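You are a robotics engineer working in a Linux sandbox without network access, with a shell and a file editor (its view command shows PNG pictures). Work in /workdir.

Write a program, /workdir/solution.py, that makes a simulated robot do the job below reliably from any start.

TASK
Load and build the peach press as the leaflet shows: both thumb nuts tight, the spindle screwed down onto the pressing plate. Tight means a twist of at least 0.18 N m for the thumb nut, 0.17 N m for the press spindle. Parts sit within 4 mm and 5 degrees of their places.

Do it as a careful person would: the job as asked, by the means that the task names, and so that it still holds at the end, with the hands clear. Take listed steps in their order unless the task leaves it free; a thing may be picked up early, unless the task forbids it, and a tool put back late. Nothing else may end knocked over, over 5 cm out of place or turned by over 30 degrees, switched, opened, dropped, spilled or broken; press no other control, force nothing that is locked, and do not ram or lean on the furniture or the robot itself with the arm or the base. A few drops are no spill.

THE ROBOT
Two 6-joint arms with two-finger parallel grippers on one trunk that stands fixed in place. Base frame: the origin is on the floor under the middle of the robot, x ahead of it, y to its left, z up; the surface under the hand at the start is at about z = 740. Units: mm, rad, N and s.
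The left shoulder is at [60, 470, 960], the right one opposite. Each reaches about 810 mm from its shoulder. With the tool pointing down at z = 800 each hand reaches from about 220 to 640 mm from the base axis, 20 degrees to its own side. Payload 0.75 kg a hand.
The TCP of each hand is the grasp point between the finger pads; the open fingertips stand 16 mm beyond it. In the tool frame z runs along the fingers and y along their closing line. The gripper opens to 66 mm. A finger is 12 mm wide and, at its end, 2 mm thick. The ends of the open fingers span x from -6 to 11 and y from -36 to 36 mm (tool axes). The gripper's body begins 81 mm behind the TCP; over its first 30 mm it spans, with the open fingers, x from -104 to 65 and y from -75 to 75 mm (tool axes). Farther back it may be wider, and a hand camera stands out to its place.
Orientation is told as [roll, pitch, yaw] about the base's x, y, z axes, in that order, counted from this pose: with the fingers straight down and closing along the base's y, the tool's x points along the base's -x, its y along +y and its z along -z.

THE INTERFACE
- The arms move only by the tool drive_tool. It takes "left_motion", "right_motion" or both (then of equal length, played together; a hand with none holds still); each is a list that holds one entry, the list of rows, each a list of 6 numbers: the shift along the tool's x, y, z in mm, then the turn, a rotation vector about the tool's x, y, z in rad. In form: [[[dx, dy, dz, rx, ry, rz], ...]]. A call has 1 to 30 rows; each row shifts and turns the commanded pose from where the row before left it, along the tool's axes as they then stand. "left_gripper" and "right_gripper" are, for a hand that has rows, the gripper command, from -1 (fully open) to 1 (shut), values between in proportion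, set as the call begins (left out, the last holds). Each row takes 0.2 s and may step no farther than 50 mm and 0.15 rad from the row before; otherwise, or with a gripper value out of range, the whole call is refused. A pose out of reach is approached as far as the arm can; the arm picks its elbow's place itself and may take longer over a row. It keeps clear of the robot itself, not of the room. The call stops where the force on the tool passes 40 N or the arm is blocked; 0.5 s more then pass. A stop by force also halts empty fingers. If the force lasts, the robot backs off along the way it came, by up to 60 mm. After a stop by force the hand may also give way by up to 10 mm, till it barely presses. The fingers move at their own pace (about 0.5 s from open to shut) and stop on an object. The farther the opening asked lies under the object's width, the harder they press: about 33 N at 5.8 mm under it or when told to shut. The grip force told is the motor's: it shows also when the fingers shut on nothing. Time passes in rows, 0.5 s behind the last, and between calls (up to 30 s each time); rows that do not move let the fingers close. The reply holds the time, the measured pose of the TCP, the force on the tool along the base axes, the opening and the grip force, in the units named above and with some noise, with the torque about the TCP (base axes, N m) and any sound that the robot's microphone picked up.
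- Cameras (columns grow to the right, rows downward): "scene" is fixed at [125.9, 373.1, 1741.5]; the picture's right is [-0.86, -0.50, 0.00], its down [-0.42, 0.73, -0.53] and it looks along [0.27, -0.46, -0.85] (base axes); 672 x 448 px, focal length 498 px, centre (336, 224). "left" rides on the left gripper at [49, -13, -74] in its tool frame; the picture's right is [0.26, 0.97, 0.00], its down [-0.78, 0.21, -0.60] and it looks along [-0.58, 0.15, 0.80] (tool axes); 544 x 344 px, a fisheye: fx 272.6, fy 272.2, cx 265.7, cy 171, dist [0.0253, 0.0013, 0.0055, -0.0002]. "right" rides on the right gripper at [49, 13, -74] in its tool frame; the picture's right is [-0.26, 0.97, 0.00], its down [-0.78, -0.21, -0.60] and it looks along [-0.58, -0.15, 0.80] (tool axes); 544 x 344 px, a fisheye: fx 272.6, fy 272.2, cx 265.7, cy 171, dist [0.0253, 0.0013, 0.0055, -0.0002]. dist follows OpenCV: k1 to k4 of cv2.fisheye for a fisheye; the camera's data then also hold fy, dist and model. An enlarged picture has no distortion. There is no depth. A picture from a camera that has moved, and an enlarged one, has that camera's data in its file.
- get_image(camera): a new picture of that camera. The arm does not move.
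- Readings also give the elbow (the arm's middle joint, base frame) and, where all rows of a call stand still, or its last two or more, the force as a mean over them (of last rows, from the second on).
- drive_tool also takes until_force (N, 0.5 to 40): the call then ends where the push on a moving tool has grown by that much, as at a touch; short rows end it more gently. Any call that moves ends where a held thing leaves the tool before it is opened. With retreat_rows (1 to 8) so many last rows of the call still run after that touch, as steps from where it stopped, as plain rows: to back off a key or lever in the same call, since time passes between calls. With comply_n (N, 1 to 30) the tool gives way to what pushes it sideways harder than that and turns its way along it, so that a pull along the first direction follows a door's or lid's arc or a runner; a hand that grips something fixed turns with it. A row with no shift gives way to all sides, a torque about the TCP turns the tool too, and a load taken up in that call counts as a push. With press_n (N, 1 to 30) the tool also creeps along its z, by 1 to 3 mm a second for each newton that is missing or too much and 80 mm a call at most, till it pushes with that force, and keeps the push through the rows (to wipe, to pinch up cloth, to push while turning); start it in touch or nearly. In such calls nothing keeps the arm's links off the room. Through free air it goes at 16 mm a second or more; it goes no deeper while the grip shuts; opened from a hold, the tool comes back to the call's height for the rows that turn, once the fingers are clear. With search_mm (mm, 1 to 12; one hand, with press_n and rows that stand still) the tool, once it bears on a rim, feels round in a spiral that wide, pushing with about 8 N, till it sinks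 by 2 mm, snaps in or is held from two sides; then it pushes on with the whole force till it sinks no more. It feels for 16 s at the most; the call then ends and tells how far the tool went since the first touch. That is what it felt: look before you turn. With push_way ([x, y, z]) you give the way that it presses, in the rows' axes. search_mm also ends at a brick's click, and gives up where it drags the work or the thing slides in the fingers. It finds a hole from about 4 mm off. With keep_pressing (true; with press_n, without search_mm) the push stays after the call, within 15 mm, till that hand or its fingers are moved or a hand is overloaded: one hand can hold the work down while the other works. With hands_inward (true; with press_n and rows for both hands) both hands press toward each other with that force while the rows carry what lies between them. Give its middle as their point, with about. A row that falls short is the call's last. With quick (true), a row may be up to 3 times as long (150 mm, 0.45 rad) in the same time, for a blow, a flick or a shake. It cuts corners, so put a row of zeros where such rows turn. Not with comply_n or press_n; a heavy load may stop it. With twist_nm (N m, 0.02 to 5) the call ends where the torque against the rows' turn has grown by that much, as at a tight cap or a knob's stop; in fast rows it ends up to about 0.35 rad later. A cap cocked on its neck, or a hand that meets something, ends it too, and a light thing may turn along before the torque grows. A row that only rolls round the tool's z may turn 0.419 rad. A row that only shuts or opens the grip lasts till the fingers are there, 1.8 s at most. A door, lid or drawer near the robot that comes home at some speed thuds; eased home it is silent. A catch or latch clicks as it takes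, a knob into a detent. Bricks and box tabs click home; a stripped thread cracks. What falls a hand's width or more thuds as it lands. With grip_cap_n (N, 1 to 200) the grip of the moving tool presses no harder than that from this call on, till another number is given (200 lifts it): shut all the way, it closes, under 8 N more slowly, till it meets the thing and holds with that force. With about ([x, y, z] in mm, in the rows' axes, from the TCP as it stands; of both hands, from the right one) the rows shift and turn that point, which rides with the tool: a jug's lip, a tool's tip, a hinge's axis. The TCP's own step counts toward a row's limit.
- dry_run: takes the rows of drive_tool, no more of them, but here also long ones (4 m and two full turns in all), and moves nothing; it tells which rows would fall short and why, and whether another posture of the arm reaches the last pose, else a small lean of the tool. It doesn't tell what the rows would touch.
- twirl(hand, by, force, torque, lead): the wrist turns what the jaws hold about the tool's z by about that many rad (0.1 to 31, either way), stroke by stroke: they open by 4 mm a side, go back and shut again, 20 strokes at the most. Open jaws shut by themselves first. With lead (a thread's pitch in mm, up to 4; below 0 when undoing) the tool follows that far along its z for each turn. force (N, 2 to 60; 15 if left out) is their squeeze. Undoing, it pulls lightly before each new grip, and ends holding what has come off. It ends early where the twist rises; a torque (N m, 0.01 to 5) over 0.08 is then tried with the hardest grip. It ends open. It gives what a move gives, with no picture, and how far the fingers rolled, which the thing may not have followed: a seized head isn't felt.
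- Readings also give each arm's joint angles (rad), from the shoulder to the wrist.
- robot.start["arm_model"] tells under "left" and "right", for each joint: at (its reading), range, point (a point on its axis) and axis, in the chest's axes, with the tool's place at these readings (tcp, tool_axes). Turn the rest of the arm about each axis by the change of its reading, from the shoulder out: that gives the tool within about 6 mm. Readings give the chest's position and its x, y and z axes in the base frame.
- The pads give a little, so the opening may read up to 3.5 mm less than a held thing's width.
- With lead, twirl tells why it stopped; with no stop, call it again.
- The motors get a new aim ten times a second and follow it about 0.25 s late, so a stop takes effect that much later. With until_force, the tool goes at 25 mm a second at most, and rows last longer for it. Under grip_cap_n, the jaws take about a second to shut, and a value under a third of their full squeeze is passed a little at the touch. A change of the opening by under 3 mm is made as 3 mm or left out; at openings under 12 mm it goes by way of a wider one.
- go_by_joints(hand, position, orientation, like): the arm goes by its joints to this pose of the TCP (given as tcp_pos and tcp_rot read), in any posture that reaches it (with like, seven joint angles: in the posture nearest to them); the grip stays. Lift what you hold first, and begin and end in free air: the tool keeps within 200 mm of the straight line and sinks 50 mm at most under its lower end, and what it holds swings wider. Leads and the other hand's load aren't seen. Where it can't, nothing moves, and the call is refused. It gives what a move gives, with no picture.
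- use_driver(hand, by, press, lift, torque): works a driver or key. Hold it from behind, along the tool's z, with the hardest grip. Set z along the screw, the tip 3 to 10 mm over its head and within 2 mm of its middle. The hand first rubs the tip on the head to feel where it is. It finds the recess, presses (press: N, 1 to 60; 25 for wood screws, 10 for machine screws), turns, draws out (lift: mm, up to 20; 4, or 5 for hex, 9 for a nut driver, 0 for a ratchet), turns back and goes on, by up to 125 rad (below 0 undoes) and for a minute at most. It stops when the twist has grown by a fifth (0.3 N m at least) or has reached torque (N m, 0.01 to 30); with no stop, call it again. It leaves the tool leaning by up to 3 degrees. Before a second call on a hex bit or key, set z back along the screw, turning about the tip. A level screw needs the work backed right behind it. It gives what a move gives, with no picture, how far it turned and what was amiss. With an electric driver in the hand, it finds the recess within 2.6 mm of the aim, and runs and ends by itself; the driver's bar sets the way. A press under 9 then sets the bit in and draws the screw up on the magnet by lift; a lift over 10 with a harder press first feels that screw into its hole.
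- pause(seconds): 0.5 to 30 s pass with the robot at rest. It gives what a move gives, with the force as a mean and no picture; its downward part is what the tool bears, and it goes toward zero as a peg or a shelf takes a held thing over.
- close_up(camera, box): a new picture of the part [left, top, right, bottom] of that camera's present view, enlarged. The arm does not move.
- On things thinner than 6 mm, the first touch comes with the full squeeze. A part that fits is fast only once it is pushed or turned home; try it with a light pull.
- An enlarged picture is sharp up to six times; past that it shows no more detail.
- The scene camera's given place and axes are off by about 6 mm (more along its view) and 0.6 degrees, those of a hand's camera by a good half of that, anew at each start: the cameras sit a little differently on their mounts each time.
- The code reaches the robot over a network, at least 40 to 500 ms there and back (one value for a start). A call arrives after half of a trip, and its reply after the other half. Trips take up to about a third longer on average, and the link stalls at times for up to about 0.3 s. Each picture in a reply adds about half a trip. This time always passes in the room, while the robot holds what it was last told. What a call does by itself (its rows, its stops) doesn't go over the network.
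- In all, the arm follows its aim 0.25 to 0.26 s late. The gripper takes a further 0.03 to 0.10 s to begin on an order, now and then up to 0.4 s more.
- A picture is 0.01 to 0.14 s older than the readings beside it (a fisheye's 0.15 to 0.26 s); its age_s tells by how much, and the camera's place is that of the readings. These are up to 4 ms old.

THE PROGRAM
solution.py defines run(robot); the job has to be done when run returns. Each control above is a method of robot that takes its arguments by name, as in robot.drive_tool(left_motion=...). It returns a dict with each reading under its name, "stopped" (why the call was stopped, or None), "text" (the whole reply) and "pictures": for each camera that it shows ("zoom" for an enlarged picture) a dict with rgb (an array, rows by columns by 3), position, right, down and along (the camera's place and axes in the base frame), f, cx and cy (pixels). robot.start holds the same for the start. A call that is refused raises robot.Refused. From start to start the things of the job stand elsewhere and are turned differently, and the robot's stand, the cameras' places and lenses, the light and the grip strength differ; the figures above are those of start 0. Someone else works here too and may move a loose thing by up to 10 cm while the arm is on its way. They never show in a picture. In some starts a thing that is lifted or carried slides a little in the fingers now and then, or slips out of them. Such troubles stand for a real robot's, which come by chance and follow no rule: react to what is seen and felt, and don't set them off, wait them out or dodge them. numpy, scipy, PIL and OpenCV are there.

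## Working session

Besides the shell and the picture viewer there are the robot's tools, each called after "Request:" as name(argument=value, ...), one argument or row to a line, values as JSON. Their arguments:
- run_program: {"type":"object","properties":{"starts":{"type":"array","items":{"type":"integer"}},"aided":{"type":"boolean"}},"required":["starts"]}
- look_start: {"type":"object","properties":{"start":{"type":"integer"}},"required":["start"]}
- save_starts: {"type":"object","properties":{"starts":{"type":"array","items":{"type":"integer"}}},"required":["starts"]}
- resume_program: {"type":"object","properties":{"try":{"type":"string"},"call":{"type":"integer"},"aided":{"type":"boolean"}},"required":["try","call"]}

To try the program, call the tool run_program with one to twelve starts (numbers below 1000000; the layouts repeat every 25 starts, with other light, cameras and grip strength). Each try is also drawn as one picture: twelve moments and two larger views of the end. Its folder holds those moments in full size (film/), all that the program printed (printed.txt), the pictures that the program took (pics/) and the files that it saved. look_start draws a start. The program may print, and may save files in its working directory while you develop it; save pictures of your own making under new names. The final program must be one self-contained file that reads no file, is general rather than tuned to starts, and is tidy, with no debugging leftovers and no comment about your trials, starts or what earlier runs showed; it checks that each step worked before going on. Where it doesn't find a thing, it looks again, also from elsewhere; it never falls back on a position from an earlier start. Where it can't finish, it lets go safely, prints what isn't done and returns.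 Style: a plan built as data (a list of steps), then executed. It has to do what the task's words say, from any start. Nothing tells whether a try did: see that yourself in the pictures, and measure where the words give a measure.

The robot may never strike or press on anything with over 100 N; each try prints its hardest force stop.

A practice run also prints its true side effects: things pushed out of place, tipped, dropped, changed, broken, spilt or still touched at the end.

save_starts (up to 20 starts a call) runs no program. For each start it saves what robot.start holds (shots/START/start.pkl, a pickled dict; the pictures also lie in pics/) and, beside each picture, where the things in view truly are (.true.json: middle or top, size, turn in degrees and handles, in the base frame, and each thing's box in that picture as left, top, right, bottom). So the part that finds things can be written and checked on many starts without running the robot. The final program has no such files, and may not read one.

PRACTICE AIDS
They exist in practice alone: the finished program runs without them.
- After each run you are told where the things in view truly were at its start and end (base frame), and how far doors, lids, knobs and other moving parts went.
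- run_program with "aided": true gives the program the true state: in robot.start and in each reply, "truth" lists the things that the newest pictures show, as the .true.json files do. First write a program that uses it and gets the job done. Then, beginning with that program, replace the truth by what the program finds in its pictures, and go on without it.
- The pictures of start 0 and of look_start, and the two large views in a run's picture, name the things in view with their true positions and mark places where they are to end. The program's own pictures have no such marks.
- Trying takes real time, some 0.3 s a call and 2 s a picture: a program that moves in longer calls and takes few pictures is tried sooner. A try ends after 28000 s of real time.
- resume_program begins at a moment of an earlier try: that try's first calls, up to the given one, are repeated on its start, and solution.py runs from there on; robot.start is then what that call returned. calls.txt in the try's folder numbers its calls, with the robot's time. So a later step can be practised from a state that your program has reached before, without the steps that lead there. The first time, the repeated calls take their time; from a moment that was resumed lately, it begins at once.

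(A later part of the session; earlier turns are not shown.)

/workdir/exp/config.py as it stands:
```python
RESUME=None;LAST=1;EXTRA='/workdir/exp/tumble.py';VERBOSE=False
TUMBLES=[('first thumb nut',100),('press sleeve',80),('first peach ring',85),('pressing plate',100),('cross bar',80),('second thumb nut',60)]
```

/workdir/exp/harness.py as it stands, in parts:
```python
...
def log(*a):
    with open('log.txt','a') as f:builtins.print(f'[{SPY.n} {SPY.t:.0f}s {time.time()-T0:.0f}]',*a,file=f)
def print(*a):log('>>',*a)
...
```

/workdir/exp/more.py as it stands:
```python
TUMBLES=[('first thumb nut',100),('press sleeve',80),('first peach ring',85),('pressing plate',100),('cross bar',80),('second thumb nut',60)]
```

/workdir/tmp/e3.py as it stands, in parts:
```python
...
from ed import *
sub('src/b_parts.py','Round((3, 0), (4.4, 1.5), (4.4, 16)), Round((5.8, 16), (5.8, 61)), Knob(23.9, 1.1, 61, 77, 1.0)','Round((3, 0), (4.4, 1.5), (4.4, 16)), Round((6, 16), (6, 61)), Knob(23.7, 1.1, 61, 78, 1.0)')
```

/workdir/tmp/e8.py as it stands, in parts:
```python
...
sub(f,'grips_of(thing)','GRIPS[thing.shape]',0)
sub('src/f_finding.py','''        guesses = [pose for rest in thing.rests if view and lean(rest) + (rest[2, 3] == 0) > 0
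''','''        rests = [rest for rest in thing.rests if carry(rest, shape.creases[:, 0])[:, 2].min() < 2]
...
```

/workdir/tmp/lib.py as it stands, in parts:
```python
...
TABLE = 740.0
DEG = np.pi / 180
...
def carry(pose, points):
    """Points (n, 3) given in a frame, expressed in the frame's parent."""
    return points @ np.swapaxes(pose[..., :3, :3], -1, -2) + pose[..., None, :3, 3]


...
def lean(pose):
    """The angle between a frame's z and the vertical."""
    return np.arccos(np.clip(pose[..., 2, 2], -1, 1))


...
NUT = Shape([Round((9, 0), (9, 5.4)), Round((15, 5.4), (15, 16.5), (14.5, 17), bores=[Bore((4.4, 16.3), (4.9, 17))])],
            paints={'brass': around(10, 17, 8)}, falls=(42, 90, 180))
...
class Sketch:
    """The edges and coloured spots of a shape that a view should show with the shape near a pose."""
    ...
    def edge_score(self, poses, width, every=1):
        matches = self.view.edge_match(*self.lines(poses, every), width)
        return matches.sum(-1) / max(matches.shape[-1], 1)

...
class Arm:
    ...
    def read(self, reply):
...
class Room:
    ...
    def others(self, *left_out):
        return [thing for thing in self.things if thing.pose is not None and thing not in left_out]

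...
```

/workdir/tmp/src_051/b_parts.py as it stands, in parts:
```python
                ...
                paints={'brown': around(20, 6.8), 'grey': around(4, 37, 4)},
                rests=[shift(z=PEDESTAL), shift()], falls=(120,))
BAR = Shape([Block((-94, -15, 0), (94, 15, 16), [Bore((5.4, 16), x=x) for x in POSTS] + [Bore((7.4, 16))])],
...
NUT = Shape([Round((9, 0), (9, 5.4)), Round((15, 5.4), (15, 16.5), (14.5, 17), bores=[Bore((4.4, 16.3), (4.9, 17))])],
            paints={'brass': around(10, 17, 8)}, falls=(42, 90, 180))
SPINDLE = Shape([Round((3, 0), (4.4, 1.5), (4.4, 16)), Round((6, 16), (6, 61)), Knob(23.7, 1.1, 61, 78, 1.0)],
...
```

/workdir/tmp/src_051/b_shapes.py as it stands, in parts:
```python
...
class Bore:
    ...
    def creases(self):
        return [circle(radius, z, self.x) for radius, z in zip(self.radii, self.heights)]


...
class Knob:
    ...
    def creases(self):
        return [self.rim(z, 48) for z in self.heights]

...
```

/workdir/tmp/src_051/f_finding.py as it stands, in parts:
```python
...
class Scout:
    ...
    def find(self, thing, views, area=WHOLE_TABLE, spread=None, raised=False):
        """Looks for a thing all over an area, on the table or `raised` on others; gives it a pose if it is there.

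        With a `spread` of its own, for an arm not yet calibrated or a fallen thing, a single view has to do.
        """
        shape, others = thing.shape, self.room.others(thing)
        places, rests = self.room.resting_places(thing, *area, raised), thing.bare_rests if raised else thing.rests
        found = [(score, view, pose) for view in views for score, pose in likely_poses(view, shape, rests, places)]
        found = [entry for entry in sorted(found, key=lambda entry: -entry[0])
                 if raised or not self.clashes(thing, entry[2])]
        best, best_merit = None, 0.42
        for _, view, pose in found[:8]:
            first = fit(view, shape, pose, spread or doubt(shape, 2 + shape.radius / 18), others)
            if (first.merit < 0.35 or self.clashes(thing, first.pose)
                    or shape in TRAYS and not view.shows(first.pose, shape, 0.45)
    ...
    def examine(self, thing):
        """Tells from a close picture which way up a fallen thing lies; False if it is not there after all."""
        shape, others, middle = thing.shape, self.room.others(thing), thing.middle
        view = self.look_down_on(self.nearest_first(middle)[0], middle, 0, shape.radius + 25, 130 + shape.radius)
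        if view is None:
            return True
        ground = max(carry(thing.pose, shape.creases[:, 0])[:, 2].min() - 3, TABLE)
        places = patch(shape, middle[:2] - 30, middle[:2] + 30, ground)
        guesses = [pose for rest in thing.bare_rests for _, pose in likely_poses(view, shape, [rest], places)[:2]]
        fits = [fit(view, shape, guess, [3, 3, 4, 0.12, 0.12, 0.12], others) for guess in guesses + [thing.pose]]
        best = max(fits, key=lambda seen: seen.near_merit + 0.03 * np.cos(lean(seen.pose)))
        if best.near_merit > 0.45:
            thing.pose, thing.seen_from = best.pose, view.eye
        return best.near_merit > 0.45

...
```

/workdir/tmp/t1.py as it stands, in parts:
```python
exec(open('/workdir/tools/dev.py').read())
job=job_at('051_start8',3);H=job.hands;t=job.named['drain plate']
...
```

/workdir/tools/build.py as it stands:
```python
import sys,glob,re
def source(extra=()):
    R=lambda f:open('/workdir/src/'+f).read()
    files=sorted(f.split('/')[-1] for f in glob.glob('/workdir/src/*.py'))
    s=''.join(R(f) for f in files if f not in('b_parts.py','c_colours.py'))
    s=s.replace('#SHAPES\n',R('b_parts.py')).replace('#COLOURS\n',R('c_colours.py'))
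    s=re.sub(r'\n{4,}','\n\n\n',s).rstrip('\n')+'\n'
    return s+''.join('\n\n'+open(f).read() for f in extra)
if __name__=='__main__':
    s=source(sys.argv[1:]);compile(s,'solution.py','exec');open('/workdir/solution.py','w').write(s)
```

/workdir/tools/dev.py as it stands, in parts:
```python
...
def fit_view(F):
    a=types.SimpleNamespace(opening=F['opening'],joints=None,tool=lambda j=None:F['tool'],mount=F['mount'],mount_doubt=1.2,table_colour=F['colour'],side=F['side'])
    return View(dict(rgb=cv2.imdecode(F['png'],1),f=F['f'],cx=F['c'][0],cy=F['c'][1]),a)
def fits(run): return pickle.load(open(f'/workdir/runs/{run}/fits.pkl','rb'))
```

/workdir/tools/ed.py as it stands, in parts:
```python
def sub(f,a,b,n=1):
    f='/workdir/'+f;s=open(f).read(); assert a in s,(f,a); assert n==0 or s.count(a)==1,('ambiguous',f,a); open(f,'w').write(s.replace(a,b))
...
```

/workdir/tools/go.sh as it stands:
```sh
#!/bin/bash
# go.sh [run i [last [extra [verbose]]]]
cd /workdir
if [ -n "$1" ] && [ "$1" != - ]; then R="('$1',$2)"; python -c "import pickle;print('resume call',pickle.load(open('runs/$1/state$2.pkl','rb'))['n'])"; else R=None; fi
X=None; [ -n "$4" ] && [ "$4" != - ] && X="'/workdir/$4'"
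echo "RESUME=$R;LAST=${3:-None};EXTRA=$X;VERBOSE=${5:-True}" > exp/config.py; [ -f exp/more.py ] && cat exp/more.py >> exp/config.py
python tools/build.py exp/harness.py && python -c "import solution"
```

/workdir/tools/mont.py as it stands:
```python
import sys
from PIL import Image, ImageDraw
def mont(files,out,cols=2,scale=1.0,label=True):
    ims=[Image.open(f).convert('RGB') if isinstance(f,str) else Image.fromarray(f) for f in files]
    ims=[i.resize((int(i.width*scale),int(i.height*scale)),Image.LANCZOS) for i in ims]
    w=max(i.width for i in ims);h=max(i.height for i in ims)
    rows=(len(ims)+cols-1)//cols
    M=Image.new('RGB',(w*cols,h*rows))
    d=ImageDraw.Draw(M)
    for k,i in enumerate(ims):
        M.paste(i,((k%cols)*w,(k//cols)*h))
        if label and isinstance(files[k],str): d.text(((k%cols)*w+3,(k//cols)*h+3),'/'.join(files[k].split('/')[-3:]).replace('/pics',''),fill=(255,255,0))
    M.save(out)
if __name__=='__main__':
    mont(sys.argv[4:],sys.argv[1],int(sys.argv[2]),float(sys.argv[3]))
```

Request:
run_program(
  starts=[27,34,37],
  aided=true,
)

```text
start 27: the program ran to its end; ended at 742 s after 485 calls; force stops 0; side effects: none; picture: runs/052_start27/film.png
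truly, at the start (base frame, mm): press base middle [379.0, -16.0, 811.0], turned 135.0 degrees; juice pan middle [249.0, 397.0, 753.0], turned -165.0 degrees; drain plate middle [566.0, 297.0, 764.0], turned -66.0 degrees; press sleeve middle [402.0, 361.0, 773.0], turned -64.0 degrees; peach ring middle [301.0, -212.0, 752.0], turned -106.0 degrees; divider plate middle [531.0, 374.0, 762.0], turned -66.0 degrees; peach ring middle [280.0, -285.0, 752.0], turned -106.0 degrees; pressing plate middle [601.0, 219.0, 779.0], turned -66.0 degrees; cross bar middle [564.0, -2.0, 748.0], turned 69.0 degrees; thumb nut middle [395.0, -460.0, 748.0], turned 73.0 degrees; thumb nut middle [596.0, -243.0, 748.0], turned 31.0 degrees; press spindle middle [423.0, -357.0, 756.0], turned 98.0 degrees; fruit dish middle [291.0, -249.0, 744.0], turned -106.0 degrees; spindle rest middle [507.0, -310.0, 760.0], turned -90.0 degrees; plate board middle [566.0, 297.0, 750.0], turned -66.0 degrees
truly, at the end (base frame, mm):

start 34: the program ran to its end; ended at 748 s after 489 calls; force stops 0; side effects: none; picture: runs/052_start34/film.png
truly, at the start (base frame, mm): press base middle [314.0, -12.0, 811.0], turned -1.0 degrees; juice pan middle [405.0, 147.0, 753.0], turned 8.0 degrees; drain plate middle [580.0, 222.0, 764.0], turned -93.0 degrees; press sleeve middle [454.0, 312.0, 773.0], turned -27.0 degrees; peach ring middle [272.0, -304.0, 752.0], turned -90.0 degrees; divider plate middle [584.0, 307.0, 762.0], turned -93.0 degrees; peach ring middle [272.0, -380.0, 752.0], turned -90.0 degrees; pressing plate middle [575.0, 137.0, 779.0], turned -93.0 degrees; cross bar middle [582.0, -521.0, 748.0], turned -93.0 degrees; thumb nut middle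 [554.0, -114.0, 748.0], turned -108.0 degrees; thumb nut middle [290.0, -161.0, 748.0], turned -47.0 degrees; press spindle middle [405.0, -243.0, 756.0], turned -124.0 degrees; fruit dish middle [272.0, -342.0, 744.0], turned -90.0 degrees; spindle rest middle [507.0, -360.0, 760.0], turned -90.0 degrees; plate board middle [580.0, 222.0, 750.0], turned -93.0 degrees; leaflet middle [746.0, -60.0, 873.0], turned -90.0 degrees
truly, at the end (base frame, mm): press base middle [314.0, -12.0, 811.0], turned -1.0 degrees; juice pan middle [405.0, 147.0, 753.0], turned 8.0 degrees; drain plate middle [580.0, 222.0, 764.0], turned -93.0 degrees; press sleeve middle [415.0, 380.0, 773.0], turned -49.0 degrees; peach ring middle [411.0, -354.0, 748.0], turned 156.0 degrees; divider plate middle [584.0, 307.0, 762.0], turned -93.0 degrees; peach ring middle [271.0, -380.0, 752.0], turned -89.0 degrees; pressing plate middle [403.0, 542.0, 759.0], turned -28.0 degrees; cross bar middle [392.0, -540.0, 748.0], turned 42.0 degrees; thumb nut middle [296.0, -488.0, 748.0], turned 175.0 degrees; thumb nut middle [240.0, -570.0, 748.0], turned 79.0 degrees; press spindle middle [405.0, -243.0, 756.0], turned -124.0 degrees; fruit dish middle [270.0, -342.0, 744.0], turned -89.0 degrees; spindle rest middle [507.0, -360.0, 760.0], turned -90.0 degrees

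start 37: the program ran to its end; ended at 724 s after 454 calls; force stops 0; side effects: none; picture: runs/052_start37/film.png
truly, at the start (base frame, mm): press base middle [308.0, -139.0, 811.0], turned 175.0 degrees; juice pan middle [352.0, 47.0, 753.0], turned -5.0 degrees; drain plate middle [581.0, 259.0, 764.0], turned -89.0 degrees; press sleeve middle [297.0, 332.0, 773.0], turned 2.0 degrees; peach ring middle [385.0, -404.0, 752.0], turned -115.0 degrees; divider plate middle [579.0, 344.0, 762.0], turned -89.0 degrees; peach ring middle [354.0, -473.0, 752.0], turned -115.0 degrees; pressing plate middle [582.0, 174.0, 779.0], turned -89.0 degrees; cross bar middle [306.0, -446.0, 753.0], turned 67.0 degrees; thumb nut middle [542.0, -40.0, 748.0], turned -129.0 degrees; thumb nut middle [618.0, -93.0, 748.0], turned -64.0 degrees; press spindle middle [589.0, -280.0, 756.0], turned 148.0 degrees; fruit dish middle [369.0, -438.0, 744.0], turned -115.0 degrees; spindle rest middle [507.0, -360.0, 760.0], turned -90.0 degrees
truly, at the end (base frame, mm): press base middle [308.0, -139.0, 811.0], turned 175.0 degrees; juice pan middle [352.0, 47.0, 753.0], turned -5.0 degrees; drain plate middle [581.0, 259.0, 764.0], turned -89.0 degrees; press sleeve middle [419.0, 485.0, 773.0], turned 59.0 degrees; peach ring middle [337.0, -304.0, 748.0], turned 120.0 degrees; divider plate middle [579.0, 344.0, 762.0], turned -89.0 degrees; peach ring middle [354.0, -473.0, 752.0], turned -114.0 degrees; pressing plate middle [351.0, 303.0, 758.0], turned -174.0 degrees; cross bar middle [497.0, -65.0, 748.0], turned 142.0 degrees; thumb nut middle [489.0, 68.0, 748.0], turned 24.0 degrees; thumb nut middle [509.0, -563.0, 748.0], turned -103.0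 degrees; press spindle middle [589.0, -280.0, 756.0], turned 148.0 degrees; spindle rest middle [507.0, -360.0, 760.0], turned -90.0 degrees; fruit dish middle [370.0, -438.0, 744.0], turned -114.0 degrees
```

```bash
cd /workdir; for d in runs/052_*; do echo $d; grep "TUMBLE\|truth \[(\|FOUND\|aside\|RESULT\|ERROR\|>>\|!!" $d/log.txt | grep -v "looking for it again" | sed 's/^\[\([0-9]*\) [0-9s ]*\]/\1/; s/  */ /g' | cut -c1-150 | tr '\n' ';' | sed 's/TUMBLE/\n/g'; echo; done
```

```text
runs/052_start27
109 
 first thumb nut 100 h 34;114 truth [([278.0, -513.0, 748.0], 0), ([596.0, -243.0, 748.0], 0)];121 FOUND [ 282.8 -514.9 748.5] lean 0;122 RESULT [([278.0, -513.0, 748.0], 0), ([596.0, -243.0, 748.0], 0)];139 
 press sleeve 80 h 2;144 truth [([423.0, 259.0, 772.0], 90)];151 FOUND [429.1 258.4 772.5] lean 90;180 aside True [410.7 256. 773. ] 0;181 RESULT [([404.0, 257.0, 773.0], 0)];204 
 first peach ring 85 h 2;209 truth [([301.0, -212.0, 752.0], 0), ([304.0, -408.0, 766.0], 90)];220 FOUND [ 309.3 -409.8 766.1] lean 90;285 aside True [271.6 -90.3 748. ] 0;286 RESULT [];305 
 pressing plate 100 h 2;410 ERROR Traceback (most recent call last):;441 
 cross bar 80 h 58;455 FOUND [ 397.1 -468.2 748. ] lean 3;456 RESULT [];472 
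 second thumb nut 60 h 2;484 FOUND [ 471.5 -516.3 748.5] lean 0;485 RESULT [];
runs/052_start34
107 
 first thumb nut 100 h 34;113 truth [([554.0, -114.0, 748.0], 0), ([240.0, -570.0, 748.0], 180)];120 FOUND [ 239.3 -570.4 748.5] lean 0;121 RESULT [([554.0, -114.0, 748.0], 0), ([240.0, -570.0, 748.0], 180)];142 
 press sleeve 80 h 2;147 truth [([430.0, 382.0, 773.0], 90)];154 FOUND [425.9 383.4 772.5] lean 90;191 aside True [410.7 381.6 773. ] 0;192 RESULT [([415.0, 380.0, 773.0], 0)];216 
 first peach ring 85 h 2;221 truth [([417.0, -348.0, 766.0], 90), ([271.0, -380.0, 752.0], 0)];228 FOUND [ 415. -347.9 766.1] lean 90;265 aside True [ 409.9 -353.4 748. ] 0;266 RESULT [([411.0, -354.0, 748.0], 180), ([271.0, -380.0, 752.0], 0)];286 
 pressing plate 100 h 26;291 truth [([403.0, 542.0, 759.0], 180)];391 ERROR Traceback (most recent call last):;434 
 cross bar 80 h 50;441 truth [([392.0, -540.0, 748.0], 0)];448 FOUND [ 391.1 -540.6 748. ] lean 0;449 RESULT [([392.0, -540.0, 748.0], 0)];475 
 second thumb nut 60 h 2;481 truth [([296.0, -488.0, 748.0], 0), ([240.0, -570.0, 748.0], 180)];488 FOUND [ 295.4 -488.9 748.5] lean 0;489 RESULT [([296.0, -488.0, 748.0], 0), ([240.0, -570.0, 748.0], 180)];
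runs/052_start37
113 
 first thumb nut 100 h 34;119 truth [([496.0, 1.0, 754.0], 90), ([618.0, -93.0, 748.0], 0)];127 FOUND [495.4 6.1 754.9] lean 90;164 aside True [489.3 73.3 748.5] 0;165 RESULT [([489.0, 68.0, 748.0], 0), ([618.0, -93.0, 748.0], 0)];187 
 press sleeve 80 h 2;193 truth [([414.0, 484.0, 772.0], 90)];200 FOUND [413.7 488.3 772.5] lean 90;230 aside True [418.1 489.9 773. ] 0;231 RESULT [([419.0, 485.0, 773.0], 0)];250 
 first peach ring 85 h 2;255 truth [([337.0, -304.0, 748.0], 180), ([354.0, -473.0, 752.0], 0)];262 FOUND [ 339.5 -299.5 748. ] lean 0;263 RESULT [([337.0, -304.0, 748.0], 180), ([354.0, -473.0, 752.0], 0)];284 
 pressing plate 100 h 2;290 truth [([351.0, 303.0, 758.0], 121)];385 ERROR Traceback (most recent call last):;404 
 cross bar 80 h 58;410 truth [([497.0, -65.0, 748.0], 0)];417 FOUND [497.4 -59.5 748. ] lean 0;418 RESULT [([497.0, -65.0, 748.0], 0)];440 
 second thumb nut 60 h 2;446 truth [([489.0, 68.0, 748.0], 0), ([509.0, -563.0, 748.0], 0)];453 FOUND [ 513. -558. 748.5] lean 0;454 RESULT [([489.0, 68.0, 748.0], 0), ([509.0, -563.0, 748.0], 0)];
```

```bash
cd /workdir && for s in 27 34 37; do d=runs/052_start$s; awk '/TUMBLE pressing/{f=1} /ERROR/{if(f)c=8} f{print} c&&!--c{exit}' $d/log.txt | cut -c1-150 | awk 'NR<=16 || /Trouble|Error/'; echo; done; d=runs/052_start34; awk -F'[][ ]' '$2>=113 && $2<=121' $d/log.txt | cut -c1-150; ls $d/ov01[12]* $d/ov029* runs/052_start37/ov029*
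```

```text
[305 474s 377] TUMBLE pressing plate 100 h 2
[311 490s 388]   truth []
[311 490s 388] >> pressing plate: looking for it again
[321 507s 401]   examine PRESSER e0.07 p0.75 s0.98 moved [0.4 0.2 0.5] [ 4.  -6.2 -0.1] 
[321 507s 401]   examine PRESSER e0.39 p0.50 s1.00 moved [-11.4   2.6  -1.3] [ 6.3  9.1 -0. ] 
[321 507s 401]   examine PRESSER e0.16 p1.00 s1.00 moved [ 2.3 -4.3 -2.2] [-13.2  -4.7  -0. ] 
[321 507s 401]   examine PRESSER e0.09 p1.00 s1.00 moved [-4.2 -0.6  0.7] [-0.3  1.6  0.1] 
[321 507s 402]   examine PRESSER e0.12 p1.00 s1.00 moved [ 7.9 -4.3 -7.8] [-15.  -16.    0.1] 
[324 512s 406]   examine PRESSER e0.06 p1.00 s0.26 moved [-1.6 -1.3 -0.7] [3.2 1.3 0. ] 
[324 512s 407]   examine PRESSER e0.14 p0.75 s0.42 moved [-0.5 -7.9  1.4] [-2.8  4.6 -0. ] 
[324 512s 407]   examine PRESSER e0.14 p1.00 s0.81 moved [ 6.  -7.9 -2. ] [-17.5  -6.6   0. ] 
[324 512s 407]   examine PRESSER e0.16 p1.00 s0.80 moved [ 4.2  2.1 -0.5] [ 2.9 -5.7 -0.1] 
[324 512s 408]   examine PRESSER e0.41 p1.00 s0.83 moved [-3.5 -7.7  2.9] [-21.1  -1.8   0. ] 
[410 627s 499]   ERROR Traceback (most recent call last):
  File "<string>", line 39, in <module>
  File "solution.py", line 1389, in search
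    raise Trouble(f'the {thing.name} is nowhere to be seen')
<run_path>.Trouble: the pressing plate is nowhere to be seen

[286 452s 352] TUMBLE pressing plate 100 h 26
[291 464s 360]   truth [([403.0, 542.0, 759.0], 180)]
[291 464s 360] >> pressing plate: looking for it again
[301 481s 373]   examine PRESSER e0.13 p0.75 s0.98 moved [ 0.7 -2.5 -1.4] [-4.9 -6.5  0. ] 
[301 481s 373]   examine PRESSER e0.29 p1.00 s0.51 moved [ 1.5 -0.7 -2.2] [ 1.6 -0.4  5.4] truth [-4.   0.6 14. ]
[301 481s 374]   examine PRESSER e0.33 p0.99 s1.00 moved [ 2.6 -7.6 -3.3] [-23.8  -0.4   0. ] 
[301 481s 374]   examine PRESSER e0.38 p0.80 s1.00 moved [-6.8 -1.4 -5.5] [-4.3 19.4 -0. ] truth [  0.1 -16.7  18.8]
[301 481s 374]   examine PRESSER e0.07 p0.93 s1.00 moved [ 2.  -4.7  2.5] [-17.9  -3.7  -0.2] 
[362 568s 442]   confirm PRESSER e0.05 p1.00 s0.83 moved [-5.2 -0.5 -0.7] [-0.1 -0.  -0. ] truth [17.4 19.9 -4.4]
[365 571s 444]   confirm PRESSER e0.12 p0.85 s0.63 moved [10.4  2.5  4.6] [ 0. -0. -0.] truth [10.8  4.6 -4.5]
[391 603s 470]   ERROR Traceback (most recent call last):
  File "<string>", line 39, in <module>
  File "solution.py", line 1389, in search
    raise Trouble(f'the {thing.name} is nowhere to be seen')
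<run_path>.Trouble: the pressing plate is nowhere to be seen


[284 468s 356] TUMBLE pressing plate 100 h 2
[290 484s 365]   truth [([351.0, 303.0, 758.0], 121)]
[290 484s 365] >> pressing plate: looking for it again
[385 619s 466]   ERROR Traceback (most recent call last):
  File "<string>", line 39, in <module>
  File "solution.py", line 1389, in search
    raise Trouble(f'the {thing.name} is nowhere to be seen')
<run_path>.Trouble: the pressing plate is nowhere to be seen

[392 635s 475]   recheck BAR e0.88 p1.00 s1.00 moved [ 0.1 -1.6  1.9] [-0.3 -0.4 -0.1] truth [ 3.3  3.9 -0.3]
[401 647s 481]   grip right 31.8 25.8 tilt 42 q [-0.52, 0.41, 2.64, 1.43, 0.75, -0.08]

[113 214s 190]   truth [([554.0, -114.0, 748.0], 0), ([240.0, -570.0, 748.0], 180)]
[113 214s 190] >> first thumb nut: looking for it again
[120 224s 198]   examine NUT e0.71 p0.96 s1.00 moved [-0.6  0.1 -1.3] [-0.7  0.7 -0.1] truth [-0.5 -0.6 -0.8]
[120 224s 198]   examine NUT e0.67 p0.95 s1.00 moved [ 7.2 -3.2  0.7] [ 1.   0.3 -2.6] truth [-0.8 -0.1  1.2]
[120 224s 198]   examine NUT e0.52 p0.99 s1.00 moved [ 0.3 -1.3 -1.8] [-14.3  -1.9   0.5] truth [ 1.6 -1.9  3.3]
[120 224s 198]   examine NUT e0.52 p0.99 s1.00 moved [ 0.7 -5.3  0.1] [-30.1  -1.8   0.4] truth [0.2 0.9 2.9]
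[120 224s 198]   examine NUT e0.22 p0.88 s1.00 moved [ 0.1  3.9 -0.3] [ 5.2 -1.1 -0.3] truth [-4.3  1.3 10. ]
[120 224s 199]   examine NUT e0.18 p0.92 s1.00 moved [ 1.7 -0.3 -2.5] [ -0.2 -10.9   0.3] truth [-2.7 -1.   6.6]
[120 224s 199]   examine NUT e0.66 p0.99 s1.00 moved [-0.3  0.4  0.6] [-1.5  5.4 -0.1] truth [ 0.5 -1.5 -0.1]
[120 224s 199]   examine NUT e0.68 p0.98 s1.00 moved [-2.3 -7.6  0.1] [0.9 4.4 0.2] truth [ 0.3 -1.1  0.5]
[120 224s 199]   examine NUT e0.72 p0.97 s1.00 moved [ 0. -0. -1.] [-1.  -1.1 -0.2] truth [-0.2 -0.9  1.5]
[120 224s 199]   FOUND [ 239.3 -570.4  748.5] lean 0
[121 224s 201]   RESULT [([554.0, -114.0, 748.0], 0), ([240.0, -570.0, 748.0], 180)]
runs/052_start34/ov0120.jpg
runs/052_start34/ov0126.jpgls: cannot access 'runs/052_start34/ov029*': No such file or directory
ls: cannot access 'runs/052_start37/ov029*': No such file or directory
```

```bash
cd /workdir && ls runs/052_start37/pics | head -3; python - <<'E'
import glob,re,subprocess
def pic(run,n):
    # picture of call n
    L=[l for l in open(f'runs/{run}/calls.txt') if 'close_up' in l or 'get_image' in l]
    ids=[int(l.split()[0].strip(':')) for l in L]
    F=sorted(glob.glob(f'runs/{run}/pics/*'));F=[f for f in F if not f.endswith('json')]
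    print(len(ids),len(F),[ (i) for i in ids if abs(i-n)<14],F[-1])
pic('052_start37',292)
E
grep -n "close_up\|get_image" runs/052_start37/calls.txt | awk -F: '$1>285 && $1<305' | cut -c1-120; ls runs/052_start37/pics | wc -l
```

```text
000_left.json
000_left.png
000_right.json
91 94 [284, 290, 294, 297, 300, 303] runs/052_start37/pics/496_scene.png
290:290 484.4 s get_image
294:294 492.8 s close_up
297:297 496.1 s close_up
300:300 501.0 s close_up
303:303 504.1 s close_up
188
```

```bash
cd /workdir && ls runs/052_start37/pics | grep -v json | awk -F_ '$1>300 && $1<345' | tr '\n' ' '; ls runs/052_start34/pics | grep -v json | awk -F_ '($1>300 && $1<345)||($1>115&&$1<135)' | tr '\n' ' '; ls runs/052_start27/pics | grep -v json | awk -F_ '$1>320 && $1<365' | tr '\n' ' '; grep -n "class Thing" -A45 src/b_shapes.py | grep -n "rests" ; grep -n "falls" -B1 -A3 src/b_shapes.py | head -60
```

```text
304_zoom.png 320_zoom.png 326_scene.png 330_zoom.png 333_zoom.png 336_zoom.png 339_zoom.png 342_zoom.png 128_zoom.png 303_zoom.png 318_zoom.png 323_scene.png 327_zoom.png 330_zoom.png 333_zoom.png 336_zoom.png 340_zoom.png 343_zoom.png 322_zoom.png 323_scene.png 329_zoom.png 342_zoom.png 349_scene.png 353_zoom.png 356_zoom.png 359_zoom.png 362_zoom.png 10:213-    def rests(self):
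11:214-        return self.shape.all_rests if self.fallen else self.shape.rests
14:217-    def bare_rests(self):
15:218-        """The rests in which it touches the very surface that it lies on."""
16:219-        return [rest for rest in self.rests if carry(rest, self.shape.creases[:, 0])[:, 2].min() < 2]
150-    table in one of its `rests`, or leans out of that by about `wobble`; after a fall it may also lie
151:    rolled over by one of its `falls`. A round thing with lobes has to be tried in each of its `spins`.
152-    Falls and spins are in degrees.
153-    """
154-    solids: list
--
159-    wobble: float = 0.006
160:    falls: tuple = ()
161-    spins: tuple = (0,)
162-
163-    def distance(self, points):
--
181-    def all_rests(self):
182:        fallen = [turn('x', fall * DEG) @ shift(*-self.middle) for fall in self.falls]
183-        return self.rests + [shift(z=-carry(pose, self.creases[:, 0])[:, 2].min()) @ pose for pose in fallen]
184-
185-    def hides(self, points, eye, start=0.0):
```

```bash
cd /workdir && python tools/mont.py tmp/m.png 3 0.62 runs/052_start37/pics/330_zoom.png runs/052_start34/pics/327_zoom.png runs/052_start27/pics/353_zoom.png runs/052_start34/ov0301.jpg runs/052_start27/ov0321.jpg runs/052_start34/ov0120.jpg
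```

```text
(no output)
```

View /workdir/tmp/m.png

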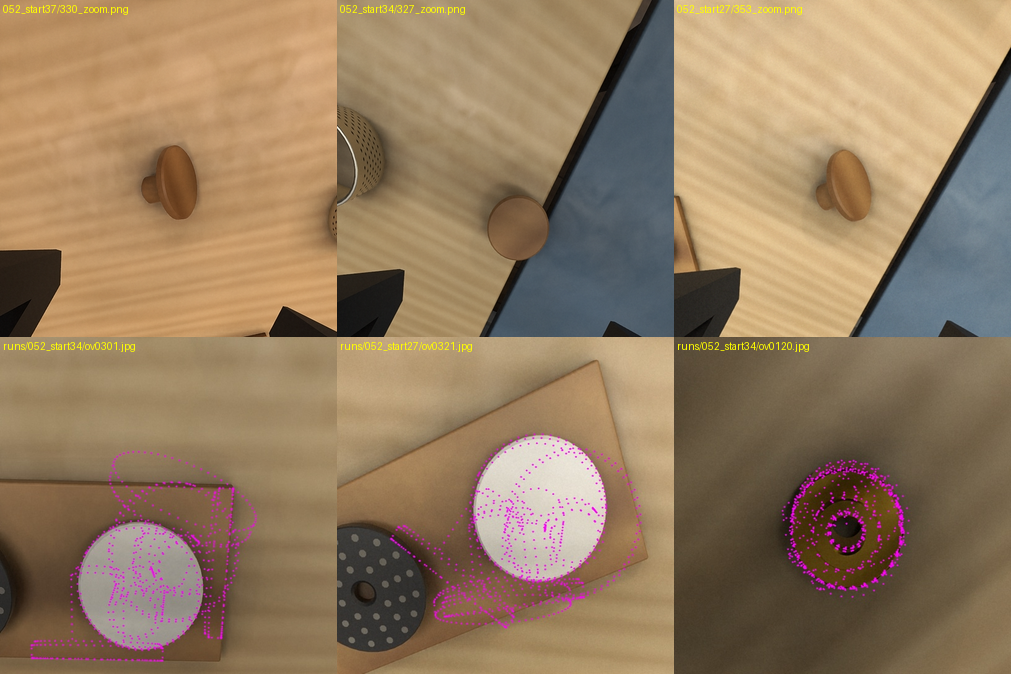

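```bash
cd /workdir && grep -l "examine NUT" runs/*/log.txt | tr '\n' ' '; cat > tmp/t2.py <<'E'
exec(open('/workdir/tools/dev.py').read())
import re,itertools
for f in sorted(glob.glob('runs/*/log.txt')):
    txt=open(f).read()
    if 'examine NUT' not in txt:continue
    run=f.split('/')[1]
    try:FS=[F for F in fits(run) if F['who']=='examine' and F['name']=='NUT']
    except Exception as e:continue
    for n,g in itertools.groupby(FS,key=lambda F:F['n']):
        g=list(g);v=fit_view(g[0]);out=[]
        tr=[l for l in txt.split('\n') if 'truth [(' in l and int(l[1:].split()[0])<n and int(l[1:].split()[0])>n-15]
        for F in g:
            k=Sketch(v,NUT,F['pose']);e=k.edge_score(F['pose'],2.5)
            if e>.5:out.append((round(lean(F['pose'])/DEG),round(float(e),2),len(k.edges),round(float(carry(F['pose'],NUT.creases[:,0])[:,2].min()-TABLE),1)))
        print(run,n,tr[-1].split('truth')[1] if tr else '','\n   ',out)
E
python tmp/t2.py | cut -c1-220; sed -n 160,212p src/b_shapes.py
```

```text
runs/047_start11/log.txt runs/047_start12/log.txt runs/047_start13/log.txt runs/047_start14/log.txt runs/049_start19/log.txt runs/052_start27/log.txt runs/052_start34/log.txt runs/052_start37/log.txt 047_start11 114  [([371.0, -31.0, 748.0], 0), ([361.0, -571.0, 748.0], 0)] 
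    [(1, 0.71, 106, 1.8), (2, 0.76, 106, 1.6), (28, 0.63, 107, -0.9), (27, 0.63, 107, -1.0)]
047_start11 395  [([371.0, -31.0, 748.0], 0), ([397.0, -121.0, 754.0], 90)] 
    [(88, 0.59, 100, -1.7), (91, 0.56, 94, -3.3)]
047_start11 408  
    [(88, 0.54, 98, -1.0), (92, 0.56, 94, -3.0)]
047_start12 120  [([351.0, -283.0, 748.0], 0), ([618.0, -93.0, 748.0], 0)] 
    []
047_start12 130  
    [(16, 0.56, 103, 132.8)]
047_start12 140  
    []
047_start12 151  
    []
047_start12 161  
    [(1, 0.8, 107, 1.2), (1, 0.79, 106, 1.2), (26, 0.63, 106, -1.4), (21, 0.56, 106, 0.8), (176, 0.55, 81, 2.0), (171, 0.51, 73, -0.5)]
047_start12 410  
    [(90, 0.66, 88, 1.6)]
047_start13 128  [([372.0, -463.0, 748.0], 0), ([461.0, -290.0, 748.0], 0)] 
    [(1, 0.64, 106, 1.2), (1, 0.68, 106, 1.2), (13, 0.53, 107, 2.7), (24, 0.58, 105, -1.2)]
047_start13 329  [([372.0, -463.0, 748.0], 0), ([396.0, -377.0, 754.0], 90)] 
    []
047_start13 339  
    []
047_start14 121  [([523.0, -454.0, 748.0], 0), ([253.0, -322.0, 748.0], 0)] 
    [(0, 0.77, 106, 1.4), (1, 0.78, 106, 1.6), (23, 0.66, 106, -1.7), (14, 0.73, 100, -1.1)]
049_start19 590  
    [(7, 0.65, 102, -1.0), (1, 0.71, 106, 1.9), (22, 0.54, 106, 0.8), (23, 0.63, 106, -1.0), (1, 0.71, 106, 1.6)]
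049_start19 658  
    []
049_start19 754  
    []
052_start27 121  [([278.0, -513.0, 748.0], 0), ([596.0, -243.0, 748.0], 0)] 
    [(1, 0.69, 106, 0.5), (1, 0.68, 106, 0.8), (21, 0.6, 104, -2.0), (16, 0.61, 103, -0.8), (1, 0.69, 106, 0.6)]
052_start27 484  
    [(2, 0.74, 107, 2.1), (24, 0.51, 106, -0.3), (175, 0.53, 80, 3.1), (172, 0.5, 74, 1.0), (2, 0.74, 106, 2.0)]
052_start34 120  [([554.0, -114.0, 748.0], 0), ([240.0, -570.0, 748.0], 180)] 
    [(1, 0.71, 107, -1.4), (1, 0.67, 106, 0.6), (28, 0.52, 106, -0.4), (12, 0.52, 106, 0.7), (174, 0.67, 78, -2.0), (175, 0.68, 79, -1.2), (179, 0.72, 80, 0.6)]
052_start34 488  [([296.0, -488.0, 748.0], 0), ([240.0, -570.0, 748.0], 180)] 
    [(1, 0.73, 107, 0.8), (2, 0.72, 106, 2.0), (26, 0.58, 106, -0.4), (10, 0.53, 107, 5.5), (167, 0.51, 77, -1.2), (169, 0.53, 74, -1.9), (1, 0.74, 107, 0.8)]
052_start37 127  [([496.0, 1.0, 754.0], 90), ([618.0, -93.0, 748.0], 0)] 
    [(90, 0.77, 101, -0.9), (90, 0.76, 102, -0.9)]
052_start37 453  [([489.0, 68.0, 748.0], 0), ([509.0, -563.0, 748.0], 0)] 
    [(1, 0.77, 106, 1.3), (0, 0.75, 106, 0.9), (23, 0.66, 105, 0.3), (16, 0.67, 104, -1.5), (175, 0.52, 77, -1.5), (1, 0.77, 106, 1.4)]
    falls: tuple = ()
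    spins: tuple = (0,)

    def distance(self, points):
        return np.minimum.reduce([np.maximum.reduce([solid.distance(points)] + [b.depth(points) for b in solid.bores])
                                  for solid in self.solids])

    @cached_property
    def creases(self):
        bodies = self.solids + [bore for solid in self.solids for bore in solid.bores]
        return np.vstack([line for body in bodies for line in body.creases()] + self.marks)

    @cached_property
    def middle(self):
        return (self.creases[:, 0].min(0) + self.creases[:, 0].max(0)) / 2

    @cached_property
    def radius(self):
        return length(self.creases[:, 0] - self.middle).max()

    @cached_property
    def all_rests(self):
        fallen = [turn('x', fall * DEG) @ shift(*-self.middle) for fall in self.falls]
        return self.rests + [shift(z=-carry(pose, self.creases[:, 0])[:, 2].min()) @ pose for pose in fallen]

    def hides(self, points, eye, start=0.0):
        """Which of the points the eye cannot see for this shape."""
        ways, far = unit(eye - points), np.minimum(length(eye - points) - 1, 400)
        along, hidden = np.full(len(points), start), np.zeros(len(points), bool)
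        rays = np.arange(len(points))
        while len(rays):
            gap = self.distance(points[rays] + along[rays, None] * ways[rays])
            hidden[rays] = gap < -0.08
            along[rays] += np.maximum(0.8 * gap, 0.4 + 0.03 * along[rays])
            rays = rays[~hidden[rays] & (along[rays] < far[rays])]
        return hidden

    def outline(self, eye):
        """The edges that the eye sees, as points and tangents."""
        edges = np.vstack([self.creases] + [line for solid in self.solids for line in solid.flanks(eye)])
        return edges[~self.hides(edges[:, 0], eye, 0.4)]


@dataclass(eq=False)
class Thing:
    name: str
    shape: Shape
    pose: np.ndarray = None
    seen_from: np.ndarray = None
    merit: float = 0.0
    fallen: bool = False

    @property
```

```bash
cd /workdir && sed -n 143,162p src/b_shapes.py && cat > tmp/e2.py <<'E'
import sys;sys.path.insert(0,'tools')
from ed import sub
f='src/b_shapes.py'
sub(f,'''    Falls and spins are in degrees.
''','''    Falls and spins are in degrees. Its plainer side matches a picture of either side, so `detail` is added
    to the merit of a fit that is upright, and taken from one that is upside down.
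''')
sub(f,'''    spins: tuple = (0,)
''','''    spins: tuple = (0,)
    detail: float = 0.03
''')
sub(f,'''    @property
    def rests(self):
''','''    @property
    def looks(self):
        """Its shape for a search: after a fall it may show no colour but its first."""
        return replace(self.shape, paints=dict(list(self.shape.paints.items())[:1])) if self.fallen else self.shape

    @property
    def rests(self):
''')
sub('src/b_parts.py','falls=(42, 90, 180))','falls=(42, 90, 180), detail=-0.05)')
sub('src/b_parts.py','falls=(120,))','falls=(120, 180))')
f='src/f_finding.py'
sub(f,'''        shape, others = thing.shape, self.room.others(thing)
        places, rests''','''        shape, others = thing.looks, self.room.others(thing)
        places, rests''')
sub(f,'shape, others, middle = thing.shape, self.room.others(thing), thing.middle','shape, others, middle = thing.looks, self.room.others(thing), thing.middle')
sub(f,'seen.near_merit + 0.03 * np.cos','seen.near_merit + shape.detail * np.cos')
E
python tmp/e2.py; echo "TUMBLES=[('pressing plate',100),('first thumb nut',110),('press spindle',40),('divider plate',30),('second thumb nut',110)]" > exp/more.py && tools/go.sh 052_start27 1 1 exp/tumble.py False; sed -i "s/RESUME=.*;LAST/RESUME=None;LAST/" exp/config.py; cat exp/config.py
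```

```text
@dataclass(eq=False)
class Shape:
    """What a thing looks like and the room it takes.

    It looks the same again after a turn of `symmetry` about its z (0: after any turn). It lies on the
    table in one of its `rests`, or leans out of that by about `wobble`; after a fall it may also lie
    rolled over by one of its `falls`. A round thing with lobes has to be tried in each of its `spins`.
    Falls and spins are in degrees.
    """
    solids: list
    marks: list = field(default_factory=list)
    paints: dict = field(default_factory=dict)
    symmetry: float = 0.0
    rests: list = field(default_factory=lambda: [shift()])
    wobble: float = 0.006
    falls: tuple = ()
    spins: tuple = (0,)

resume call 90
RESUME=None;LAST=1;EXTRA='/workdir/exp/tumble.py';VERBOSE=False
TUMBLES=[('pressing plate',100),('first thumb nut',110),('press spindle',40),('divider plate',30),('second thumb nut',110)]
```

Request:
run_program(
  starts=[27,34,37],
  aided=true,
)

```text
start 27: the program ran to its end; ended at 589 s after 384 calls; force stops 0; side effects: none; picture: runs/053_start27/film.png
truly, at the start (base frame, mm): press base middle [379.0, -16.0, 811.0], turned 135.0 degrees; juice pan middle [249.0, 397.0, 753.0], turned -165.0 degrees; drain plate middle [566.0, 297.0, 764.0], turned -66.0 degrees; press sleeve middle [402.0, 361.0, 773.0], turned -64.0 degrees; peach ring middle [301.0, -212.0, 752.0], turned -106.0 degrees; divider plate middle [531.0, 374.0, 762.0], turned -66.0 degrees; peach ring middle [280.0, -285.0, 752.0], turned -106.0 degrees; pressing plate middle [601.0, 219.0, 779.0], turned -66.0 degrees; cross bar middle [564.0, -2.0, 748.0], turned 69.0 degrees; thumb nut middle [395.0, -460.0, 748.0], turned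 73.0 degrees; thumb nut middle [596.0, -243.0, 748.0], turned 31.0 degrees; press spindle middle [423.0, -357.0, 756.0], turned 98.0 degrees; fruit dish middle [291.0, -249.0, 744.0], turned -106.0 degrees; spindle rest middle [507.0, -310.0, 760.0], turned -90.0 degrees; plate board middle [566.0, 297.0, 750.0], turned -66.0 degrees
truly, at the end (base frame, mm): press base middle [379.0, -16.0, 811.0], turned 135.0 degrees; juice pan middle [249.0, 397.0, 753.0], turned -165.0 degrees; drain plate middle [566.0, 297.0, 764.0], turned -66.0 degrees; press sleeve middle [402.0, 361.0, 773.0], turned -64.0 degrees; peach ring middle [301.0, -212.0, 752.0], turned -106.0 degrees; divider plate middle [438.0, 114.0, 742.0], turned -8.0 degrees; peach ring middle [280.0, -285.0, 752.0], turned -106.0 degrees; pressing plate middle [232.0, 74.0, 759.0], turned -99.0 degrees; cross bar middle [564.0, -2.0, 748.0], turned 69.0 degrees; thumb nut middle [372.0, -472.0, 748.0], turned 28.0 degrees; thumb nut middle [302.0, -97.0, 748.0], turned 8.0 degrees; press spindle middle [405.0, -326.0, 756.0], turned 153.0 degrees; fruit dish middle [291.0, -249.0, 744.0], turned -106.0 degrees; spindle rest middle [507.0, -310.0, 760.0], turned -90.0 degrees

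start 34: the program ran to its end; ended at 573 s after 370 calls; force stops 0; side effects: none; picture: runs/053_start34/film.png
truly, at the start (base frame, mm): press base middle [314.0, -12.0, 811.0], turned -1.0 degrees; juice pan middle [405.0, 147.0, 753.0], turned 8.0 degrees; drain plate middle [580.0, 222.0, 764.0], turned -93.0 degrees; press sleeve middle [454.0, 312.0, 773.0], turned -27.0 degrees; peach ring middle [272.0, -304.0, 752.0], turned -90.0 degrees; divider plate middle [584.0, 307.0, 762.0], turned -93.0 degrees; peach ring middle [272.0, -380.0, 752.0], turned -90.0 degrees; pressing plate middle [575.0, 137.0, 779.0], turned -93.0 degrees; cross bar middle [582.0, -521.0, 748.0], turned -93.0 degrees; thumb nut middle [554.0, -114.0, 748.0], turned -108.0 degrees; thumb nut middle [290.0, -161.0, 748.0], turned -47.0 degrees; press spindle middle [405.0, -243.0, 756.0], turned -124.0 degrees; fruit dish middle [272.0, -342.0, 744.0], turned -90.0 degrees; spindle rest middle [507.0, -360.0, 760.0], turned -90.0 degrees; plate board middle [580.0, 222.0, 750.0], turned -93.0 degrees; leaflet middle [746.0, -60.0, 873.0], turned -90.0 degrees
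truly, at the end (base frame, mm): press base middle [314.0, -12.0, 811.0], turned -1.0 degrees; juice pan middle [405.0, 147.0, 753.0], turned 8.0 degrees; drain plate middle [580.0, 222.0, 764.0], turned -93.0 degrees; press sleeve middle [454.0, 312.0, 773.0], turned -27.0 degrees; peach ring middle [272.0, -304.0, 752.0], turned -90.0 degrees; divider plate middle [558.0, 552.0, 742.0], turned 40.0 degrees; peach ring middle [272.0, -380.0, 752.0], turned -90.0 degrees; pressing plate middle [279.0, 133.0, 759.0], turned -77.0 degrees; cross bar middle [582.0, -521.0, 748.0], turned -93.0 degrees; thumb nut middle [417.0, -459.0, 748.0], turned 92.0 degrees; thumb nut middle [285.0, -508.0, 748.0], turned 101.0 degrees; press spindle middle [406.0, -317.0, 756.0], turned -96.0 degrees; spindle rest middle [507.0, -360.0, 760.0], turned -90.0 degrees; fruit dish middle [272.0, -342.0, 744.0], turned -90.0 degrees

start 37: the program ran to its end; ended at 550 s after 333 calls; force stops 0; side effects: none; picture: runs/053_start37/film.png
truly, at the start (base frame, mm): press base middle [308.0, -139.0, 811.0], turned 175.0 degrees; juice pan middle [352.0, 47.0, 753.0], turned -5.0 degrees; drain plate middle [581.0, 259.0, 764.0], turned -89.0 degrees; press sleeve middle [297.0, 332.0, 773.0], turned 2.0 degrees; peach ring middle [385.0, -404.0, 752.0], turned -115.0 degrees; divider plate middle [579.0, 344.0, 762.0], turned -89.0 degrees; peach ring middle [354.0, -473.0, 752.0], turned -115.0 degrees; pressing plate middle [582.0, 174.0, 779.0], turned -89.0 degrees; cross bar middle [306.0, -446.0, 753.0], turned 67.0 degrees; thumb nut middle [542.0, -40.0, 748.0], turned -129.0 degrees; thumb nut middle [618.0, -93.0, 748.0], turned -64.0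 degrees; press spindle middle [589.0, -280.0, 756.0], turned 148.0 degrees; fruit dish middle [369.0, -438.0, 744.0], turned -115.0 degrees; spindle rest middle [507.0, -360.0, 760.0], turned -90.0 degrees
truly, at the end (base frame, mm): press base middle [308.0, -139.0, 811.0], turned 175.0 degrees; juice pan middle [352.0, 47.0, 753.0], turned -5.0 degrees; drain plate middle [581.0, 259.0, 764.0], turned -89.0 degrees; press sleeve middle [297.0, 332.0, 773.0], turned 2.0 degrees; peach ring middle [385.0, -404.0, 752.0], turned -115.0 degrees; divider plate middle [487.0, 69.0, 742.0], turned -44.0 degrees; peach ring middle [354.0, -473.0, 752.0], turned -115.0 degrees; pressing plate middle [244.0, 28.0, 759.0], turned -7.0 degrees; cross bar middle [306.0, -446.0, 753.0], turned 67.0 degrees; thumb nut middle [489.0, -12.0, 748.0], turned 68.0 degrees; thumb nut middle [443.0, -289.0, 748.0], turned 8.0 degrees; spindle rest middle [507.0, -360.0, 760.0], turned -90.0 degrees; fruit dish middle [369.0, -438.0, 744.0], turned -115.0 degrees; leaflet middle [767.0, 2.0, 873.0], turned -93.0 degrees
```

```bash
cd /workdir; for d in runs/053_*; do echo $d; grep "TUMBLE\|truth \[(\|FOUND\|aside\|RESULT\|Trouble\|Error\|>>\|!!" $d/log.txt | grep -v "looking for it again" | sed 's/^\[\([0-9]*\) [0-9s ]*\]/\1/; s/  */ /g; s/\.0//g' | cut -c1-150 | tr '\n' ';' | sed 's/TUMBLE/\n/g'; echo; done
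```

```text
runs/053_start27
106 
 pressing plate 100 h 2;111 truth [([467, 508, 758], 121)];119 FOUND [475.1 507.9 757.7] lean 120;181 aside True [236.5 73.3 758.5] 0;182 RESULT [([232, 74, 759], 0)];207 
 first thumb nut 110 h 58;212 truth [([372, -472, 748], 0), ([596, -243, 748], 0)];219 FOUND [ 377.6 -474.4 748.5] lean 0;220 RESULT [([372, -472, 748], 0), ([596, -243, 748], 0)];237 
 press spindle 40 h 2;242 truth [([405, -326, 756], 71)];249 FOUND [ 410.3 -328.3 756.2] lean 71;250 RESULT [([405, -326, 756], 71)];269 
 divider plate 30 h 2;275 truth [([438, 114, 742], 0)];282 FOUND [443.6 112.9 743. ] lean 0;283 RESULT [([438, 114, 742], 0)];300 
 second thumb nut 110 h 58;306 truth [([372, -472, 748], 0), ([488, -517, 754], 90)];314 FOUND [ 494.7 -521.8 751.4] lean 100;319 aside False [ 492.8 -519.7 754.9] 90;383 aside True [306.8 -97.6 748.5] 0;384 RESULT [([372, -472, 748], 0), ([302, -97, 748], 0)];
runs/053_start34
108 
 pressing plate 100 h 26;113 truth [([346, 458, 758], 121)];120 FOUND [341.6 458.7 757.7] lean 120;190 aside True [276.7 134.2 758.5] 0;191 RESULT [([279, 133, 759], 0)];215 
 first thumb nut 110 h 66;220 truth [([554, -114, 748], 0), ([285, -508, 748], 0)];227 FOUND [ 284.2 -508.5 748.5] lean 0;228 RESULT [([554, -114, 748], 0), ([285, -508, 748], 0)];247 
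 press spindle 40 h 2;252 truth [([406, -317, 756], 71)];260 FOUND [ 403.5 -316.7 756.2] lean 71;261 RESULT [([406, -317, 756], 71)];280 
 divider plate 30 h 2;286 truth [([558, 552, 742], 0)];293 FOUND [552.6 553.6 743. ] lean 0;294 RESULT [([558, 552, 742], 0)];324 
 second thumb nut 110 h 58;331 truth [([456, -482, 754], 90), ([285, -508, 748], 0)];338 FOUND [ 454.3 -481.6 754.9] lean 90;369 aside True [ 415.4 -460.1 748.5] 0;370 RESULT [([417, -459, 748], 0), ([285, -508, 748], 0)];
runs/053_start37
111 
 pressing plate 100 h 2;118 truth [([390, 299, 758], 121)];125 FOUND [391.1 303.9 757.7] lean 120;187 aside True [244.3 32.4 758.5] 0;188 RESULT [([244, 28, 759], 0)];207 
 first thumb nut 110 h 58;214 truth [([489, -12, 748], 0), ([618, -93, 748], 0)];221 FOUND [490.3 -6.9 748.5] lean 0;222 RESULT [([489, -12, 748], 0), ([618, -93, 748], 0)];241 
 press spindle 40 h 2;246 truth [([532, -82, 756], 71)];253 FOUND [533.7 -76.7 756.2] lean 71;254 RESULT [([532, -82, 756], 71)];274 
 divider plate 30 h 2;280 truth [([487, 69, 742], 0)];287 FOUND [487.8 74.1 743. ] lean 0;288 RESULT [([487, 69, 742], 0)];316 
 second thumb nut 110 h 66;323 truth [([489, -12, 748], 0), ([443, -289, 748], 0)];332 FOUND [ 446.2 -284.9 748.5] lean 0;333 RESULT [([489, -12, 748], 0), ([443, -289, 748], 0)];
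```

```bash
cd /workdir; : > exp/more.py; tools/go.sh - - None - False; rm -rf tmp/src_054; cp -r src tmp/src_054; df -h /workdir | tail -1
```

```text
/dev/vda        252G  6.8G   75G   9% /
```

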